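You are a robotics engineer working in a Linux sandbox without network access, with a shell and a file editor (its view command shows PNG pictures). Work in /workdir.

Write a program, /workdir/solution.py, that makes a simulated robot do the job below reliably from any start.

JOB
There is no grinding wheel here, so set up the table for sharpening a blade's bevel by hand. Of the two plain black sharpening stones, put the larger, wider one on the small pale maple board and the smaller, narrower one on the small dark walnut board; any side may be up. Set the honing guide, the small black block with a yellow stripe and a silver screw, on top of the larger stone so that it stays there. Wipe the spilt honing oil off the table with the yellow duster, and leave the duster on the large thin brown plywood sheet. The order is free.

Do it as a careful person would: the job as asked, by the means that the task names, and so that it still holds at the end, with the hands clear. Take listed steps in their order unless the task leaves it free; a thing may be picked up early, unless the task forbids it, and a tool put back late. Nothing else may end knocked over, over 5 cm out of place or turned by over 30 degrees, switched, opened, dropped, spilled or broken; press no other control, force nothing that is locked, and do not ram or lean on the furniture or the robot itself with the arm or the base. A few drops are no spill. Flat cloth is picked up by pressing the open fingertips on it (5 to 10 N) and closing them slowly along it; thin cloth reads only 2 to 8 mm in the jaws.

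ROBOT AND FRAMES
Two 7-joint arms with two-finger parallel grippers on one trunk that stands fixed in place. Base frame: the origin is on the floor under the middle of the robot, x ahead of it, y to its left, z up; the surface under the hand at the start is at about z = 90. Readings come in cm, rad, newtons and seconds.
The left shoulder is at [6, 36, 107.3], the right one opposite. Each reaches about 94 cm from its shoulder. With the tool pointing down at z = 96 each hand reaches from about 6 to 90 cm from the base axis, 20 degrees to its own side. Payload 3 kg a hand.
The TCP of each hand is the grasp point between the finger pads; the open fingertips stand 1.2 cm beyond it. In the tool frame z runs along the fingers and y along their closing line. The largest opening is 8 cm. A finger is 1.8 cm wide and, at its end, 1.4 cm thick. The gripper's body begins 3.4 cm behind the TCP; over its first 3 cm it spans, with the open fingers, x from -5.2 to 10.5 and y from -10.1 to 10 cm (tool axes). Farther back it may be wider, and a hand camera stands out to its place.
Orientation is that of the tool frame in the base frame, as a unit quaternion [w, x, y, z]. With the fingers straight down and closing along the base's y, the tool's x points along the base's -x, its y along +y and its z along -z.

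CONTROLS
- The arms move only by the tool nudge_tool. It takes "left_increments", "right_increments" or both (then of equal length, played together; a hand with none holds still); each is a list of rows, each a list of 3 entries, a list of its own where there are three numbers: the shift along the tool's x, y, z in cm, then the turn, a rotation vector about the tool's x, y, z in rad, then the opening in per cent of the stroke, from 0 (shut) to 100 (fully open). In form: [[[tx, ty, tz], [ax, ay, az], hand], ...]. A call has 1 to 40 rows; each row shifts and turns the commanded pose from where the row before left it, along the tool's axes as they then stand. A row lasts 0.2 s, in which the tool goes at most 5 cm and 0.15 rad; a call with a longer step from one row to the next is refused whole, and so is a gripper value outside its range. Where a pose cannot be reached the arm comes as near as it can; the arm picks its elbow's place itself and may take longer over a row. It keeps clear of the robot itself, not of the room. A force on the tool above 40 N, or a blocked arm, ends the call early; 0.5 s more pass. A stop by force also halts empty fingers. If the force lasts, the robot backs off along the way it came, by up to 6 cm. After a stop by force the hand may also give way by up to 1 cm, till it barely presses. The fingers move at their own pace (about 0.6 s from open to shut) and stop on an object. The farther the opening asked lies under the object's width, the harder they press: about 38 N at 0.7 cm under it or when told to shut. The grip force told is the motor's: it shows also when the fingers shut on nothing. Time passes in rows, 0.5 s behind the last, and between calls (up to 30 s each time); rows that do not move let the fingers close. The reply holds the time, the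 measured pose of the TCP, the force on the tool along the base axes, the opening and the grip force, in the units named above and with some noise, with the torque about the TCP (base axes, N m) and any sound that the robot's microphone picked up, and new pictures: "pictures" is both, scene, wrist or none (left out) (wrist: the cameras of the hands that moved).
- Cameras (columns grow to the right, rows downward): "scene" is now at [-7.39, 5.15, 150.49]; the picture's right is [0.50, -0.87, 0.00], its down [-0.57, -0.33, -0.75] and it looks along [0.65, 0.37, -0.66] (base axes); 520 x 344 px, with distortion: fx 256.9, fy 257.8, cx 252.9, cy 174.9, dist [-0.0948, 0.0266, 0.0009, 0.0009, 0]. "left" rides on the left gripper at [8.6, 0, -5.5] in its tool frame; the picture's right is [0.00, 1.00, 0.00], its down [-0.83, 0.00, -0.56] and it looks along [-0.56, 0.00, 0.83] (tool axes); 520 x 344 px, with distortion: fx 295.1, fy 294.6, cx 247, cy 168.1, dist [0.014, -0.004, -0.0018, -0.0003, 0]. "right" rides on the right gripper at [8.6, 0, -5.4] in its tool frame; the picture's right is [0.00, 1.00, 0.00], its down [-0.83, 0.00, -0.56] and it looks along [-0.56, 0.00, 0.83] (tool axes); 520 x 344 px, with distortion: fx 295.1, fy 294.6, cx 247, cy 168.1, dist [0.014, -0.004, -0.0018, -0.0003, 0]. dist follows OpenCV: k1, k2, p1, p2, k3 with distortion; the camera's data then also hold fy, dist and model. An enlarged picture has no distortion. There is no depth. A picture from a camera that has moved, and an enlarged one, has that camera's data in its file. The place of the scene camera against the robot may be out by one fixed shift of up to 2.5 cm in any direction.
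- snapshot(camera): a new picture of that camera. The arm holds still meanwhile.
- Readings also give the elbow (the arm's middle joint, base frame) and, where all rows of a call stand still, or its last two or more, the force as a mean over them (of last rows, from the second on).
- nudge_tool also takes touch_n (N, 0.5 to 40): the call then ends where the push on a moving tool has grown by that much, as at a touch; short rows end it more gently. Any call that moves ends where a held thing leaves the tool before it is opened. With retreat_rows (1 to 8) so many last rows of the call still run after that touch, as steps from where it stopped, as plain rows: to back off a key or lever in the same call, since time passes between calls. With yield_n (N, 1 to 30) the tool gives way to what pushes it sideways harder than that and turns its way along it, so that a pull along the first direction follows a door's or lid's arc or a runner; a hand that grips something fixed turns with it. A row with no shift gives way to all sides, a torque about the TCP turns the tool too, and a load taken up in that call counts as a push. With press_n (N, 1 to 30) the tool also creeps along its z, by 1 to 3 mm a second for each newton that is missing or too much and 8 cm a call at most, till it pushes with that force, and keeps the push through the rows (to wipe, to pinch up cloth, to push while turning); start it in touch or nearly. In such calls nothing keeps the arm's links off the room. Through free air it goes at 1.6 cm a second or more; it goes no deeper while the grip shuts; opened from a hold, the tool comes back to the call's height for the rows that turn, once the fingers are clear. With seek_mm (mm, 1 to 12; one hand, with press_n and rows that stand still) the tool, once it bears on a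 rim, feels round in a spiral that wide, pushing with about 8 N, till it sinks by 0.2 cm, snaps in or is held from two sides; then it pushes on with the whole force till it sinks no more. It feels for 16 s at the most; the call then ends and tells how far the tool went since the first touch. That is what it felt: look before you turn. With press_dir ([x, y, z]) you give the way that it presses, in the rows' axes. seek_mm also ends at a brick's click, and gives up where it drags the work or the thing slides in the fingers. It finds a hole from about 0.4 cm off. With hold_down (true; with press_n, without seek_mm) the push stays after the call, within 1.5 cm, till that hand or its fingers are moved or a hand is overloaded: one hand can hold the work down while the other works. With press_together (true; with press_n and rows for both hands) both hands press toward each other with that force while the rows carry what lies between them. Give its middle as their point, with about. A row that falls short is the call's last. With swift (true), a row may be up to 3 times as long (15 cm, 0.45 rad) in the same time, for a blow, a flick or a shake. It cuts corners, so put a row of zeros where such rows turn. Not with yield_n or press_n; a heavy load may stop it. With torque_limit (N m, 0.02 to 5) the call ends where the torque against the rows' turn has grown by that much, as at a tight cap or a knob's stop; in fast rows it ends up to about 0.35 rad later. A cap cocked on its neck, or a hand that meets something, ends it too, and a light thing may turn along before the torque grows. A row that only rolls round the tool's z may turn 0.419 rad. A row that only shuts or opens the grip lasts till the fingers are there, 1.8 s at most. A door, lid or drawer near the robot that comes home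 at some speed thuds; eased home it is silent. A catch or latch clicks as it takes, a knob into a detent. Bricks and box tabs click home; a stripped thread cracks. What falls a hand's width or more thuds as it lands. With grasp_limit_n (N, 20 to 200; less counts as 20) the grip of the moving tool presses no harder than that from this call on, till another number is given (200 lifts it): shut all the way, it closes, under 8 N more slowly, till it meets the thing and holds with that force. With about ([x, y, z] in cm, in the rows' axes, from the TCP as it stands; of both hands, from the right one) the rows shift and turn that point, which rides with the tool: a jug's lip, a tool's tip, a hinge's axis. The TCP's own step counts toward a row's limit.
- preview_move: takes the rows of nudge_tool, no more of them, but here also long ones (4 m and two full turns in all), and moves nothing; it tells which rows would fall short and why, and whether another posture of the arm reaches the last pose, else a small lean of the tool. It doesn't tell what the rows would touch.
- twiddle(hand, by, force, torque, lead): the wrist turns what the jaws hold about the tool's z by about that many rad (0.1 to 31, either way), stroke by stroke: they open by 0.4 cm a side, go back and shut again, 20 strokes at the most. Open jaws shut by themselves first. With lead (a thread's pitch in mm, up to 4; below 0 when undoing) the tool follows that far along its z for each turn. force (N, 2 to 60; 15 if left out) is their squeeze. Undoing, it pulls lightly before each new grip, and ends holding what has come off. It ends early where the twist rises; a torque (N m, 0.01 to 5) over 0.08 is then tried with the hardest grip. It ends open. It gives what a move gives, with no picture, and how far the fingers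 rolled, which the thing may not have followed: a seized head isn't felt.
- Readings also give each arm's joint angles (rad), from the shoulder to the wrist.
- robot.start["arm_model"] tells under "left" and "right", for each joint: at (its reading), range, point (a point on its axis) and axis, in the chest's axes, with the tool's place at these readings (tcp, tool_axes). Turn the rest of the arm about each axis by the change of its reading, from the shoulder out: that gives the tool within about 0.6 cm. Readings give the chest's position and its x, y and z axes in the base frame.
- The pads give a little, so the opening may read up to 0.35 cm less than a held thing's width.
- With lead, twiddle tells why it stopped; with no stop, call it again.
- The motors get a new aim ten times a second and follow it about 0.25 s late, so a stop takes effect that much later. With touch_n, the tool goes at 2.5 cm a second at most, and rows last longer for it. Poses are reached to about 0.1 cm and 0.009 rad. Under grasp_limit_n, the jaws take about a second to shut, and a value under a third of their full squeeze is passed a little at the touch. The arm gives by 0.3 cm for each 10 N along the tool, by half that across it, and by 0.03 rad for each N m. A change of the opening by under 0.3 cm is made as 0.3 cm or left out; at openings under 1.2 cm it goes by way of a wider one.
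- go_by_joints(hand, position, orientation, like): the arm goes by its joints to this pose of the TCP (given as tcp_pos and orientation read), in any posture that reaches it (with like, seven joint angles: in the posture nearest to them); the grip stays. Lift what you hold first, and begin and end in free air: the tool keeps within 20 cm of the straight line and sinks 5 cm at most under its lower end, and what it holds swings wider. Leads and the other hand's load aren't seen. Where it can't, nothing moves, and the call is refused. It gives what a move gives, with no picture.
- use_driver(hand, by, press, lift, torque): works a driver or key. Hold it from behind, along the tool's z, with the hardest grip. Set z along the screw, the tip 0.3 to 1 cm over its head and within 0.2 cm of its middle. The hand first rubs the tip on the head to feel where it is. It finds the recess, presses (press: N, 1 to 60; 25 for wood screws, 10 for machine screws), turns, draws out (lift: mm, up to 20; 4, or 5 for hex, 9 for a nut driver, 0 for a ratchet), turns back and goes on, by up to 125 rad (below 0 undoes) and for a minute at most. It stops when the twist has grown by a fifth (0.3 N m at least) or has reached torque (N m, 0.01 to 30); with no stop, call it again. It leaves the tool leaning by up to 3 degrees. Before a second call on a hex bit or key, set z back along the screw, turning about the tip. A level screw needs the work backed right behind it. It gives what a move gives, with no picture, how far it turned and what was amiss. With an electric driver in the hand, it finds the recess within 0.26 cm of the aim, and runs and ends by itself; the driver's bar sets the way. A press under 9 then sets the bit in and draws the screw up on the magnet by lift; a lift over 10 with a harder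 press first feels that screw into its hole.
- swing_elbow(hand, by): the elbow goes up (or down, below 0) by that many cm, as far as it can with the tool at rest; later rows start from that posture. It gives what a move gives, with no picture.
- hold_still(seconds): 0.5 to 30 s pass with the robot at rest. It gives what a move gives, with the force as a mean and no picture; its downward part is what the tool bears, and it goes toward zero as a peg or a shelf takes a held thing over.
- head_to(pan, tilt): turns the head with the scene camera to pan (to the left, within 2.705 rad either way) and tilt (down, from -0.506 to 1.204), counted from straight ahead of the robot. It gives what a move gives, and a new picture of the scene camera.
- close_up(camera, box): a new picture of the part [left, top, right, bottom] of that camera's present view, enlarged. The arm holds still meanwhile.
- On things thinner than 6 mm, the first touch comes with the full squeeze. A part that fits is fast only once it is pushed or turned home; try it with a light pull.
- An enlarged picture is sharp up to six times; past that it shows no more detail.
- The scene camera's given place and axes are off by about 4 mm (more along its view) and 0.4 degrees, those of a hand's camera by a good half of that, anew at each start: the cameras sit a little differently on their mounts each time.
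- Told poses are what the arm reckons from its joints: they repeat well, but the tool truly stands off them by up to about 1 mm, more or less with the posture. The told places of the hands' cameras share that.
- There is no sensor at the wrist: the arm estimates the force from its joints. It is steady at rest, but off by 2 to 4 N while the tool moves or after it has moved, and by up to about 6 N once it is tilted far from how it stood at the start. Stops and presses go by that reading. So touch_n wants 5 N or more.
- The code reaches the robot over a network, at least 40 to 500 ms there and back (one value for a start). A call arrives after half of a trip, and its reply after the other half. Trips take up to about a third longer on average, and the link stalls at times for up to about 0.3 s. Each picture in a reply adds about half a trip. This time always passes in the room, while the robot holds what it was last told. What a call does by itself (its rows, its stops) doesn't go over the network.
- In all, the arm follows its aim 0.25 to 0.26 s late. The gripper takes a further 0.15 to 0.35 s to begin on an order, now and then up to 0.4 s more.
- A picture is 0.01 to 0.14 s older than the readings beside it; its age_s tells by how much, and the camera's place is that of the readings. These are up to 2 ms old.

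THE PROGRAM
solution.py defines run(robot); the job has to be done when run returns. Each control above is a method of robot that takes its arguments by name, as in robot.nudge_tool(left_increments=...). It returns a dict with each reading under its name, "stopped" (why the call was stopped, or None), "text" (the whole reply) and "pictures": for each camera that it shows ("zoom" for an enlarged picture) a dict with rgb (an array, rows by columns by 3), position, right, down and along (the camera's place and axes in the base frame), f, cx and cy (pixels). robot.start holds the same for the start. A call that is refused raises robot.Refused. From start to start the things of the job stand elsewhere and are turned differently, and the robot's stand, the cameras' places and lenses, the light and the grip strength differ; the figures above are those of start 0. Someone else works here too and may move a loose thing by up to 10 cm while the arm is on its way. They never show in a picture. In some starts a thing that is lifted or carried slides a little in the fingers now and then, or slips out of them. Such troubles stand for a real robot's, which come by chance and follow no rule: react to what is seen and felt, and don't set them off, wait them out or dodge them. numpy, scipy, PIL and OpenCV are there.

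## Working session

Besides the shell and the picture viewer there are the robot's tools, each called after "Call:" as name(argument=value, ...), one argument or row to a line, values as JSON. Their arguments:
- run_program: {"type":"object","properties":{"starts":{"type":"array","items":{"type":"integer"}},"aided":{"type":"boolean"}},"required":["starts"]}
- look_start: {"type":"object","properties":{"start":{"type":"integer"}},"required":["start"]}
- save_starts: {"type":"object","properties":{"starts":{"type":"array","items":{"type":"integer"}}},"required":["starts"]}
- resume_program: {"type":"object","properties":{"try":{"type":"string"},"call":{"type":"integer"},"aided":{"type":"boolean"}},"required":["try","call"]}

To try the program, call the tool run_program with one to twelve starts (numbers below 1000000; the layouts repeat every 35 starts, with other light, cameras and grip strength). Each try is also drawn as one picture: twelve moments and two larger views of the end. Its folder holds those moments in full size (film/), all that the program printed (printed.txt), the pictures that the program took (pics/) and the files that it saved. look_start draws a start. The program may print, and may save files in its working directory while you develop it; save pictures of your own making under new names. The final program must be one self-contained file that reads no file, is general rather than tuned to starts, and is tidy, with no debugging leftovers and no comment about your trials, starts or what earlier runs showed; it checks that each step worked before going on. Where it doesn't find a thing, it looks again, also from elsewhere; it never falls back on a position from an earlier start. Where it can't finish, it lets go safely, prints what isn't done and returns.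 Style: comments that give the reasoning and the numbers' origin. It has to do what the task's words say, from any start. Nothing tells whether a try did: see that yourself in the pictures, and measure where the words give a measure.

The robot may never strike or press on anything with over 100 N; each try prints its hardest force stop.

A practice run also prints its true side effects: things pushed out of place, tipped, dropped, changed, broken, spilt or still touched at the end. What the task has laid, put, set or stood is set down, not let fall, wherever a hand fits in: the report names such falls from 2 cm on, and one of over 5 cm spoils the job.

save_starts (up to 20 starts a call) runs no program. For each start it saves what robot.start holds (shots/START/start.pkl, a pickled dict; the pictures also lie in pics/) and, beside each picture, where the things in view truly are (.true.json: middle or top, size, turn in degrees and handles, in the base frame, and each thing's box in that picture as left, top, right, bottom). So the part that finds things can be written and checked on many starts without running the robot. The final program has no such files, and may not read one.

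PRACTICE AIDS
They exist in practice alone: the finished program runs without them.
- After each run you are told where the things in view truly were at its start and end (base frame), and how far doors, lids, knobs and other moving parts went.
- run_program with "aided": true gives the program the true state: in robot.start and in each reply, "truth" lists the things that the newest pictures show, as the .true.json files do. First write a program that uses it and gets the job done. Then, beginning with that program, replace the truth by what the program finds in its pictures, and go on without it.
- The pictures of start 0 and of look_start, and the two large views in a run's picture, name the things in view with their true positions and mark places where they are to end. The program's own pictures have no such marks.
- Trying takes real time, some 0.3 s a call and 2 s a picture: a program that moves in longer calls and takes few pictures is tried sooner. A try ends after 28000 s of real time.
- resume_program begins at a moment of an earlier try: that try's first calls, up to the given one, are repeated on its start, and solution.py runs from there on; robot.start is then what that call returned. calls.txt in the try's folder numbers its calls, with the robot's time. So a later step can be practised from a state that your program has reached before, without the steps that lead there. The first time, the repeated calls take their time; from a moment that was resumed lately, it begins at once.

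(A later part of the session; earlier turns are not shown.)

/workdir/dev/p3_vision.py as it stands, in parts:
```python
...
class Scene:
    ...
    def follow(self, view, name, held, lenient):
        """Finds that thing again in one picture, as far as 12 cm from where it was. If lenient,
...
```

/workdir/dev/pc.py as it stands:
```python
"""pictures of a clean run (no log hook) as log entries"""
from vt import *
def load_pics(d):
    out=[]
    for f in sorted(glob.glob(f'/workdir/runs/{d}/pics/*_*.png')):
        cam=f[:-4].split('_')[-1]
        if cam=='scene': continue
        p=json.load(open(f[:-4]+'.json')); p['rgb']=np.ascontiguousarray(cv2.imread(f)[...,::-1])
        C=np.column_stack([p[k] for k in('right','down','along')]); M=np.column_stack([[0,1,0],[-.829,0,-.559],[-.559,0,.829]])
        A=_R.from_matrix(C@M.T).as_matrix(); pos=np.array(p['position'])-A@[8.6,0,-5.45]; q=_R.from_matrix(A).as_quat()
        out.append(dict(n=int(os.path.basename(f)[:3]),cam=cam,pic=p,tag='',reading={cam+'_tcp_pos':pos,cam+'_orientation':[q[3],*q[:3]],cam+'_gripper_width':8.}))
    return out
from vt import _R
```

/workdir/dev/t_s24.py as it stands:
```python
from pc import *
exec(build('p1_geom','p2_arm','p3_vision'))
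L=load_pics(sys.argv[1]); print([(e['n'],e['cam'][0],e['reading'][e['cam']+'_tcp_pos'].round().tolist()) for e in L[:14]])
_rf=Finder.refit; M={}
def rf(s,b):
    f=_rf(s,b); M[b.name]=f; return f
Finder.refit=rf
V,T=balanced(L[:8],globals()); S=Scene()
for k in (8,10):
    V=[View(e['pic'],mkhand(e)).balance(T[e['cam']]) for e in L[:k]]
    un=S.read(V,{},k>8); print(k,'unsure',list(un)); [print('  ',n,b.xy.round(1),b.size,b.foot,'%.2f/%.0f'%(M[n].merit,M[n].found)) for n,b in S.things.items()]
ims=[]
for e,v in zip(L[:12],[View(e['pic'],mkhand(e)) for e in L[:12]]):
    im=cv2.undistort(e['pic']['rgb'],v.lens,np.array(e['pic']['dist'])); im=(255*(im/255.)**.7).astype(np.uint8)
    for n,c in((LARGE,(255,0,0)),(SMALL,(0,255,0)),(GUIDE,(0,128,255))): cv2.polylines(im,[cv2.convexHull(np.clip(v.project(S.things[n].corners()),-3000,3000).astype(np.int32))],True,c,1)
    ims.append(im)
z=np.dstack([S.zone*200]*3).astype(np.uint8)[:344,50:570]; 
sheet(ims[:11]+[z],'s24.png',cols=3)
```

View /workdir/view/s24.png

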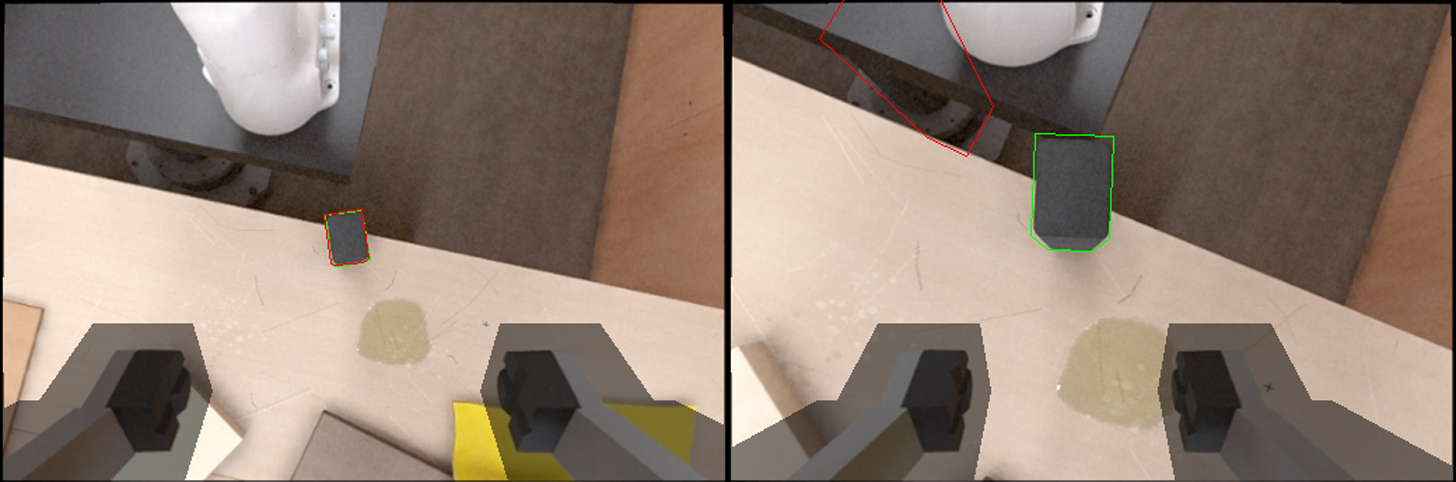

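```bash
cd /workdir/dev
python3 t_s24.py 012_start25; sed -n '12,40p' ../runs/012_start25/calls.txt | tr '\n' ';' | sed 's/ s / /g' | cut -c1-700
```

```text
[(0, 'l', [38.0, 43.0, 126.0]), (0, 'r', [40.0, 8.0, 124.0]), (6, 'l', [57.0, 47.0, 134.0]), (8, 'l', [51.0, 46.0, 134.0]), (11, 'l', [43.0, 44.0, 134.0]), (12, 'r', [38.0, 5.0, 134.0]), (14, 'r', [34.0, 0.0, 134.0]), (17, 'r', [30.0, -6.0, 134.0]), (21, 'l', [32.0, 90.0, 122.0]), (24, 'l', [37.0, 87.0, 122.0]), (31, 'r', [27.0, 12.0, 134.0]), (33, 'r', [25.0, 6.0, 134.0]), (35, 'r', [21.0, -1.0, 134.0]), (37, 'l', [53.0, 59.0, 134.0])]
8 unsure ['honing guide']
   maple board [48.5 40.4] (15.0, 10.0, 1.8) 90.0 0.98/302
   walnut board [50.5 60.7] (14.0, 9.0, 1.2) 90.0 0.92/205
   plywood sheet [47.  17.6] (28.0, 23.0, 0.6) 90.0 0.86/568
   larger stone [31.3 19.8] (4.6, 2.6, 10.8) 90.0 0.94/121
   smaller stone [33.6 49.4] (3.4, 2.6, 10.5) 90.0 0.92/69
   honing guide [32.4 89.6] (7.0, 2.6, 3.0) 90.0 0.54/8
10 unsure ['honing guide']
   maple board [48.5 40.4] (15.0, 10.0, 1.8) 90.0 0.98/302
   walnut board [50.5 60.7] (14.0, 9.0, 1.2) 90.0 0.92/212
   plywood sheet [47.  17.6] (28.0, 23.0, 0.6) 90.0 0.86/568
   larger stone [31.3 19.8] (4.6, 2.6, 10.8) 90.0 0.94/121
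   smaller stone [33.6 49.4] (3.4, 2.6, 10.5) 90.0 0.92/69
   honing guide [22.1 11.3] (7.0, 2.6, 3.0) 90.0 0.28/24
12 14.7 snapshot;13 16.7 nudge_tool;14 16.9 snapshot;15 29.2 go_by_joints;16 31.6 go_by_joints;17 31.8 snapshot;18 35.1 go_by_joints;19 35.3 snapshot;20 50.1 hold_still;21 51.3 hold_still;22 53.4 go_by_joints;23 56.4 go_by_joints;24 56.6 snapshot;25 59.0 nudge_tool;26 59.2 snapshot;27 61.3 nudge_tool;28 61.5 snapshot;29 61.8 snapshot;30 64.2 nudge_tool;31 64.5 snapshot;32 66.5 nudge_tool;33 66.7 snapshot;34 77.1 go_by_joints;35 77.3 snapshot;36 79.9 go_by_joints;37 80.1 snapshot;38 112.7 go_by_joints;39 114.5 go_by_joints;40 114.7 snapshot;
```

View /workdir/view/s24.png

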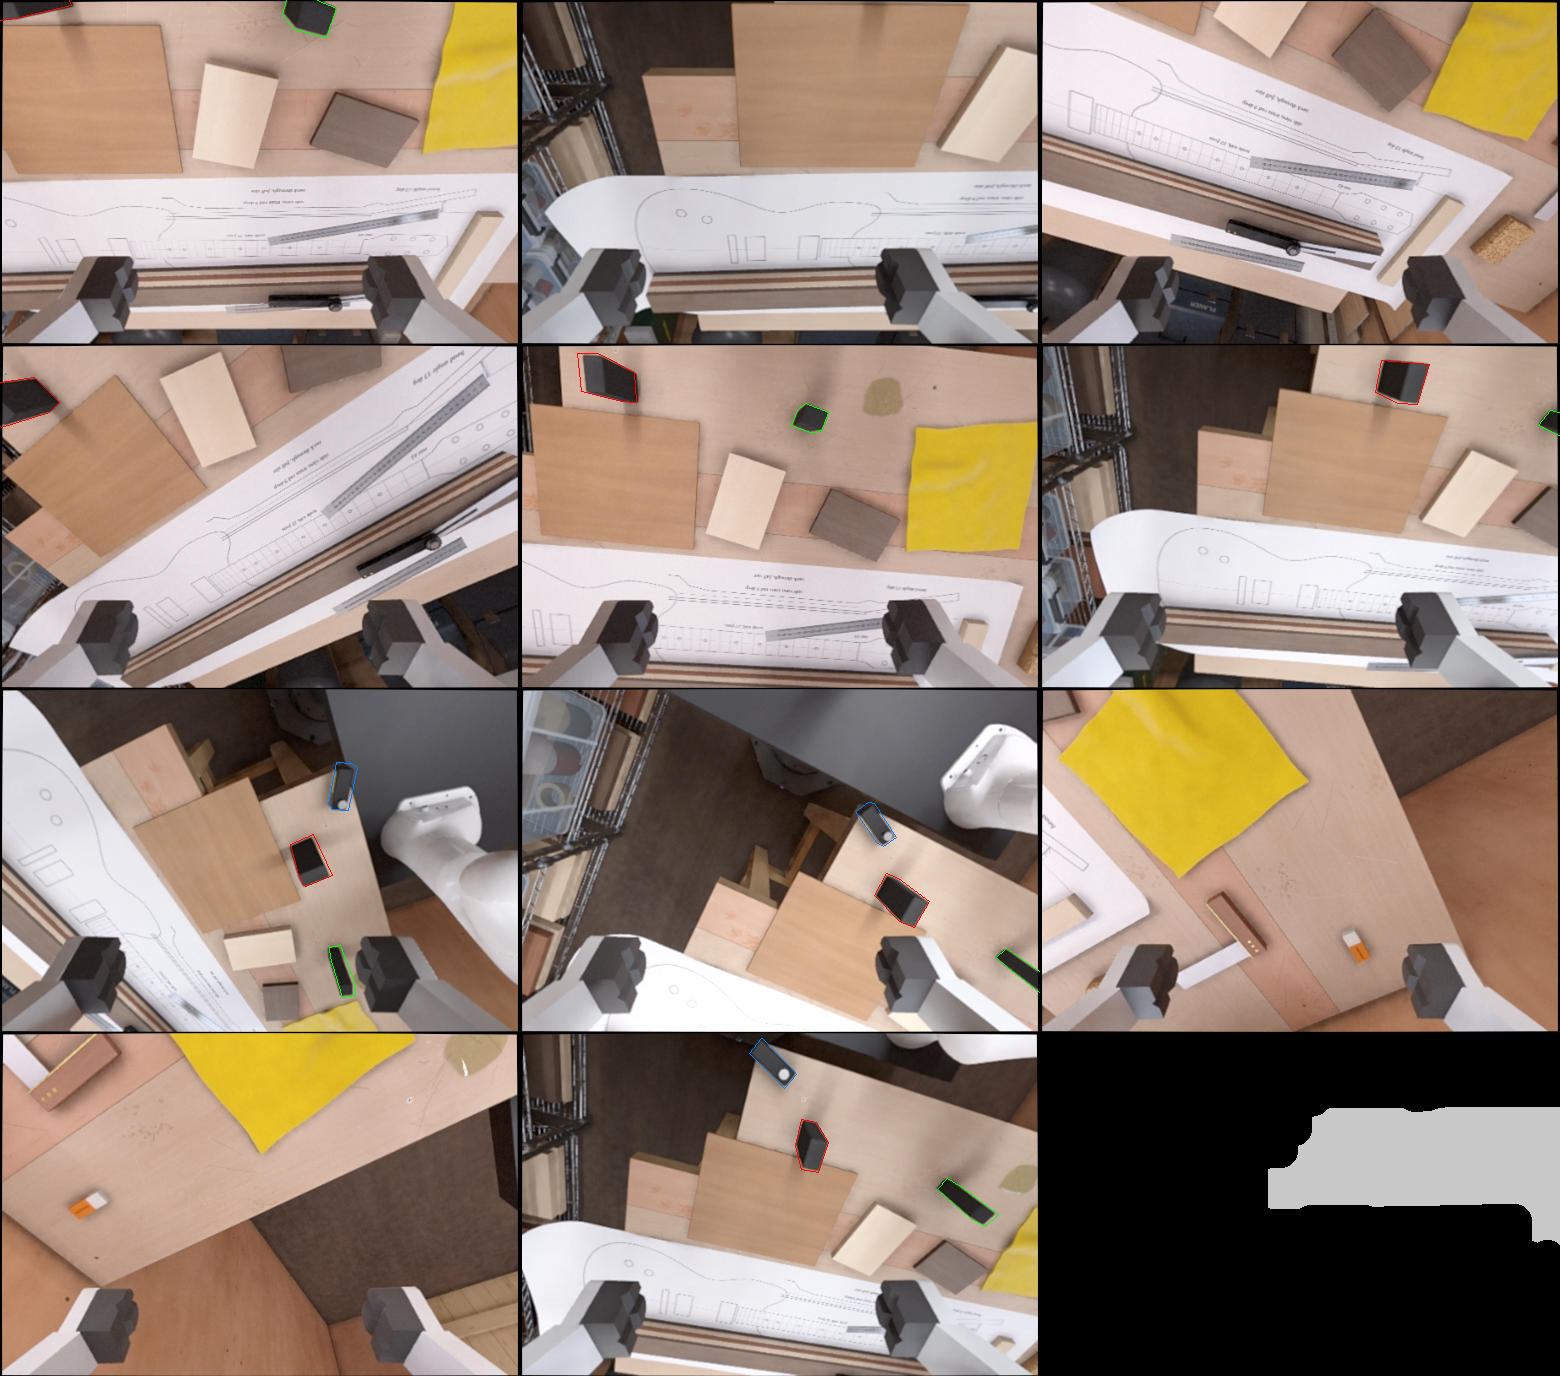

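```bash
cd /workdir; wc -l dev/p*.py; cat dev/p1_geom.py dev/p2_arm.py
```

```text
  171 dev/p1_geom.py
  164 dev/p2_arm.py
    2 dev/p3_stub.py
  410 dev/p3_vision.py
  270 dev/p4_plan.py
  154 dev/p5_motion.py
  581 dev/p6_job.py
   13 dev/pc.py
 1765 total
"""Set the bench up for honing: stones onto their boards, the guide onto the larger
stone, the oil wiped up and the duster left on the plywood.

The program works in a loop: see how things stand, do the next thing that is not yet
done, and look at the result. Whatever slips, falls or is moved by someone else thus
simply becomes the next thing to do. Things are found with the hands' cameras, by their
outlines and colours. Lengths are in cm, angles in rad, forces in N.
"""
from collections import Counter
from contextlib import contextmanager, suppress
from dataclasses import dataclass, replace
from functools import cache
from itertools import combinations, product

import cv2
import numpy as np
from scipy import ndimage
from scipy.spatial import KDTree
from scipy.spatial.transform import Rotation

TABLE = 90.0                      # height of the bench top
UP = np.array([0.0, 0.0, 1.0])
HANDS = ("left", "right")

# Length, width and height of the things, as measured. The guide's are those of its black body;
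# the screw stands out of that.
LARGE, SMALL, GUIDE = "larger stone", "smaller stone", "honing guide"
BLOCK_SIZE = {LARGE: (4.6, 2.6, 10.8), SMALL: (3.4, 2.6, 10.5), GUIDE: (7.0, 2.6, 3.0)}
SCREW = 1.5
MAPLE, WALNUT, PLYWOOD = "maple board", "walnut board", "plywood sheet"
BOARD_SIZE = {MAPLE: (15.0, 10.0, 1.8), WALNUT: (14.0, 9.0, 1.2), PLYWOOD: (28.0, 23.0, 0.6)}
BELONGS_ON = {LARGE: MAPLE, SMALL: WALNUT, GUIDE: LARGE}
DUSTER = "duster"
CLOTH_RADIUS = 15.5               # middle to corner of the 22 cm square duster
CLOTH_IN_JAWS = 0.12              # pinched cloth reads 0.2 cm or more, empty jaws 0


class Trouble(Exception):
    """A step did not go as planned; the scene has to be looked at afresh."""


# ------------------------------------------------------------------ geometry

def wrap(angle, period=2 * np.pi):
    return (angle + period / 2) % period - period / 2


def heading(yaw):
    """Level unit vector(s) at that yaw."""
    return np.stack([np.cos(yaw), np.sin(yaw), np.zeros_like(yaw)], -1)


def turned(angle, axis=UP):
    """Rotation matrices for an angle, or an array of angles, about one axis."""
    angle = np.asarray(angle, float)[..., None, None]
    cross = np.cross(np.eye(3), axis)
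    return np.eye(3) + np.sin(angle) * cross + (1 - np.cos(angle)) * (cross @ cross)


def tool_axes(pose):
    """Axes (as columns) of a tool pose, or of an array of them.

    A pose is [x, y, z, yaw, tilt]. The closing line always stays level. At tilt 0 the
    fingers point down and the camera looks toward `yaw`; a positive tilt swings the
    fingers toward `yaw`, a negative one away, which brings the camera to the upper side.
    """
    pose = np.asarray(pose, float)
    return turned(pose[..., 3]) @ turned(-pose[..., 4], [0, 1, 0]) @ np.diag([-1.0, 1.0, -1.0])


def shifted(pose, by):
    pose = np.array(pose, float)
    pose[..., :3] += by
    return pose


def backed_off(pose, distance):
    """The pose drawn back along the fingers."""
    return shifted(pose, -distance * tool_axes(pose)[..., 2])


def between(poses, step, turn):
    """The way through the poses, less the first, cut into steps of at most these sizes."""
    way = []
    for a, b in zip(poses, poses[1:]):
        parts = max(np.linalg.norm(b[:3] - a[:3]) / step, np.linalg.norm(b[3:] - a[3:]) / turn)
        way += list(np.linspace(a, b, max(1, int(np.ceil(parts))) + 1)[1:])
    return np.array(way)


CORNERS = np.array(list(product((-0.5, 0.5), repeat=3)))


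@dataclass(frozen=True, eq=False)
class Box:
    """A block or board at rest: size is (along yaw, across, up), foot its underside's height."""
    name: str
    size: tuple
    xy: np.ndarray
    yaw: float
    foot: float

    @property
    def top(self):
        return self.foot + self.size[2]

    @property
    def centre(self):
        return np.append(self.xy, self.foot + self.size[2] / 2)

    @property
    def axes(self):
        return turned(self.yaw)

    @property
    def bulk(self):
        """The box with room for the guide's screw, on whichever side that may be."""
        if self.name != GUIDE:
            return self
        size = np.array(self.size)
        axis = self.size.index(BLOCK_SIZE[GUIDE][2])
        size[axis] += SCREW if axis == 2 else 2 * SCREW
        return replace(self, size=tuple(size))

    def grown(self, margin):
        bulk = self.bulk
        return replace(bulk, name="", size=tuple(np.add(bulk.size, 2 * margin)), foot=bulk.foot - margin)

    def banished(self):
        """The box far away from everything, for trying plans without it."""
        return replace(self, xy=self.xy + 1000)

    def corners(self):
        return self.centre + (CORNERS * self.size) @ self.axes.T

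    def inset(self, xy):
        """How far the points lie inside the outline, seen from above (negative: outside)."""
        local = (np.asarray(xy)[..., :2] - self.xy) @ self.axes[:2, :2]
        over = np.abs(local) - np.array(self.size[:2]) / 2
        return -(np.linalg.norm(np.maximum(over, 0), axis=-1) + np.minimum(over.max(-1), 0))

    def surface(self, pitch):
        """Points on the top and the sides."""
        ticks = [np.linspace(-0.5, 0.5, int(np.ceil(s / pitch)) + 1) for s in self.size]
        grid = np.array(list(product(*ticks)))
        shell = grid[(np.abs(grid[:, :2]).max(1) == 0.5) | (grid[:, 2] == 0.5)]
        return self.centre + (shell * self.size) @ self.axes.T


def support_height(xy, boxes):
    """Height of whatever is uppermost at these places."""
    height = np.full(np.shape(xy)[:-1], TABLE)
    for box in boxes:
        height = np.where(box.inset(xy) > 0, np.maximum(height, box.top), height)
    return height


class Patch:
    """A flat thing of no fixed shape (cloth, oil), as the centres of the cells that it covers."""

    def __init__(self, points, cell):
        self.points, self.cell = np.reshape(points, (-1, 2)), cell
        self.area = len(self.points) * cell ** 2
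        self.xy = self.points.mean(0) if self.area else None

    def covers(self, xy):
        return KDTree(self.points).query(np.asarray(xy)[..., :2])[0] < self.cell

    def distance(self, box):
        return float(-box.inset(self.points).max())


# ------------------------------------------------------------------ reach and clearance

class Arm:
    """The kinematics of one arm, for choosing postures before anything moves."""

    # The arm is at full stretch with joint 4 at 0.47; 0.85 leaves 1.3 cm of reach in hand.
    STRAIGHTEST = 0.85
    # Shelving may stand close beside a shoulder, where the hand cameras never look, so an
    # elbow that is drawn back may swing out only about as far as the shoulder's housing.
    ELBOW_OUT = 8.0

    def __init__(self, start, hand):
        model = start["arm_model"][hand]
        chest, axes = np.array(start["chest position"]), np.array(start["chest axes"])
        self.hand, self.side = hand, 1 if hand == "left" else -1
        self.at, self.limits = np.array(model["at"]), np.array(model["range"])
        self.points = chest + np.array(model["point"]) @ axes
        self.axes = np.array(model["axis"]) @ axes
        self.axes /= np.linalg.norm(self.axes, axis=1, keepdims=True)
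        self.tcp = chest + np.array(model["tcp"]) @ axes
        self.tool = (np.array(model["tool_axes"]) @ axes).T
        self.shoulder = self.points[0]

    def bearing(self, place):
        offset = np.asarray(place)[..., :2] - self.shoulder[:2]
        return np.arctan2(offset[..., 1], offset[..., 0])

    def distance(self, place):
        return np.linalg.norm(np.asarray(place)[..., :2] - self.shoulder[:2], axis=-1)

    def wound(self, poses):
        """The poses with the yaw counted the way round that the last joint can turn."""
        poses = np.array(poses, float)
        middle = self.bearing(poses) + self.side * self.limits[6].mean()
        poses[..., 3] = middle + wrap(poses[..., 3] - middle)
        return poses

    def stretch(self, poses):
        """From shoulder to wrist, which sits 21.2 cm behind the TCP and 8.8 cm to the side."""
        fingers = tool_axes(poses)[..., 2]
        hub = poses[..., :3] - 21.2 * fingers - self.shoulder
        along = (hub * fingers).sum(-1)
        return np.hypot(along, np.sqrt((hub ** 2).sum(-1) - along ** 2) - 8.8)

    def drawn_in(self, pose, allowed):
        """The pose brought inward till the arm is stretched no more than allowed, or than the
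        68.5 cm at which the elbow is still comfortably bent."""
        poses = np.array([shifted(pose, -inward * heading(self.bearing(pose))) for inward in range(30)])
        return poses[np.maximum(self.stretch(poses), max(68.5, allowed)).argmin()]

    def raised(self, pose, height):
        """The pose brought up to that height, and inward as far as it must come to stay in reach."""
        return self.drawn_in(shifted(pose, max(0.0, height - pose[2]) * UP), self.stretch(pose))

    def rising(self, pose, height):
        """The way from the pose up to that height, as nearly plumb as the reach allows."""
        levels = np.linspace(pose[2], max(height, pose[2]), int(abs(height - pose[2]) / 6) + 2)
        return [self.raised(pose, level) for level in levels]

    def leeway(self, poses):
        """How much nearer the hand may come to the other arm. As preview_move tells, the robot keeps
        the gripper's body 19 cm from that shoulder and the wrist 21 cm from the upper arm over it."""
        marks = np.array([(6, 0, -4.5), (0, 7, -4.5), (0, -7, -4.5), (0, 0, -10), (0, 0, -20)])
        apart = poses[:, None, :3] + marks @ tool_axes(poses).transpose(0, 2, 1) - self.shoulder * (1, -1, 1)
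        return np.minimum(np.linalg.norm(apart[:, :3], axis=2).min(1) - 19.0,
                          np.linalg.norm(apart[:, 3:, :2], axis=2).min(1) - 21.0)

    def forward(self, joints):
        """TCP, tool axes, and a point and the axis of each joint, for rows of joint angles."""
        turn = np.tile(np.eye(3), (len(joints), 1, 1))
        shift = np.zeros((len(joints), 3))
        points, axes = [], []
        for i, (point, axis) in enumerate(zip(self.points, self.axes)):
            points.append(turn @ point + shift)
            axes.append(turn @ axis)
            turn = turn @ turned(joints[:, i] - self.at[i], axis)
            shift = points[-1] - turn @ point
        return turn @ self.tcp + shift, turn @ self.tool, np.stack(points, 1), np.stack(axes, 1)

    def solve(self, poses):
        """Elbow-up joint angles for the poses, and how strained each is (inf: out of reach)."""
        poses = np.atleast_2d(poses)
        want, bearing = tool_axes(poses), self.bearing(poses)
        joints = np.tile([0.0, 0.3, 0.0, 1.7, 0.0, 1.2, 0.0], (len(poses), 1))
        joints[:, 0], joints[:, 6] = -self.side * bearing, self.side * (poses[:, 3] - bearing)
        low, high = self.limits[:, 0] + 0.12, self.limits[:, 1] - 0.12
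        low[3] = self.STRAIGHTEST
        free, lever = [0, 1, 3, 4, 5, 6], 30.0    # joint 3 stays 0; 30 cm weigh as much as 1 rad
        for _ in range(25):
            tcp, tool, points, axes = self.forward(joints)
            miss = np.hstack([(poses[:, :3] - tcp) / lever,
                              0.5 * np.cross(tool, want, axis=1).sum(2)])
            jacobian = np.concatenate([np.cross(axes, tcp[:, None] - points) / lever, axes], 2)[:, free]
            normal = jacobian @ jacobian.transpose(0, 2, 1) + 2e-3 * np.eye(6)
            step = np.linalg.solve(normal, jacobian @ miss[..., None])[..., 0]
            joints[:, free] += np.clip(step, -0.5, 0.5)
            joints = np.clip(joints, low, high)
        elbow = points[:, 3] - self.shoulder
        out = np.where(elbow[:, 0] < 5, self.side * elbow[:, 1], 0)
        room = np.minimum(joints - self.limits[:, 0], self.limits[:, 1] - joints).min(1)
        leeway = self.leeway(poses)
        strain = (4 * np.maximum(0, 1.2 - joints[:, 3]) + 6 * np.maximum(0, 0.45 - room) + 0.3 * np.abs(joints[:, 4])
                  + 0.2 * np.maximum(0, out - 3) + 0.7 * np.maximum(0, 3 - leeway))
        good = (np.linalg.norm(miss, axis=1) < 0.004) & (out < self.ELBOW_OUT) & (leeway > 0)
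        return joints, np.where(good, strain, np.inf)


def gripper_parts(opening):
    """The gripper as boxes in the tool frame (low and high corner), from its data sheet."""
    half = opening / 2
    parts = [((-5.2, -10.1, -14.0), (5.2, 10.1, -3.4)),      # body
             ((0.0, -4.0, -12.0), (11.0, 4.0, -3.4))]        # camera and its bracket
    for side in (-1, 1):
        tip, shank = sorted((side * half, side * (half + 1.5))), sorted((side * half, side * (half + 2.8)))
        parts += [((-0.9, tip[0], -1.0), (0.9, tip[1], 1.2)),
                  ((-1.1, shank[0], -3.4), (1.1, shank[1], -0.8))]
    return np.array(parts)


def box_gap(points, middle, size):
    """Distance of the points from an axis-parallel box (negative: inside)."""
    over = np.abs(points - middle) - np.asarray(size) / 2
    return np.linalg.norm(np.maximum(over, 0), axis=-1) + np.minimum(over.max(-1), 0)


def rod_gap(points, a, b):
    """Distance of the points from each of the stretches a[i] to b[i]."""
    run, rel = (b - a)[:, None], points[None] - a[:, None]
    share = np.clip((rel * run).sum(-1) / (run * run).sum(-1), 0, 1)
    return np.linalg.norm(rel - share[..., None] * run, axis=-1)


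class Obstacles:
    """Things that the arm has to keep clear of, as points on their surfaces. With some slack,
    a plan that was just good enough is not upset by a slightly different measurement."""

    def __init__(self, boxes, slack=0.0):
        self.slack = slack
        self.points = np.vstack([box.bulk.surface(0.9 if box.name in BLOCK_SIZE else 1.8) for box in boxes])

    def clearance(self, arm, poses, opening, load=None):
        """The least gap of fingers, hand, wrist, forearm and a held block, for each pose."""
        poses = np.atleast_2d(poses)
        axes, points = tool_axes(poses), self.points
        local = (points[None] - poses[:, None, :3]) @ axes
        gaps = [box_gap(local, (low + high) / 2, high - low) for low, high in gripper_parts(opening)]
        if load is not None:
            gaps.append(box_gap((local - load.centre) @ load.axes, 0, load.block.bulk.size))
        _, _, joint, axis = arm.forward(arm.solve(poses)[0])
        wrist, flange = joint[:, 5], poses[:, :3] - 14 * axes[..., 2]
        for a, b, radius in ((joint[:, 3], wrist, 7.0),
                             (wrist - 7 * axis[:, 5], wrist + 7 * axis[:, 5], 6.0),
                             (flange, flange - 10 * axes[..., 2], 5.5)):
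            gaps.append(rod_gap(points, a, b) - radius)
        return np.min([gap.min(1) for gap in gaps], axis=0) + self.slack


@cache
def lowest_point(tilt):
    """How far the tilted gripper reaches below the TCP."""
    corners = np.vstack([(low + high) / 2 + CORNERS * (high - low) for low, high in gripper_parts(0.0)])
    return -(corners @ tool_axes([0, 0, 0, 0, tilt]).T)[:, 2].min()
```

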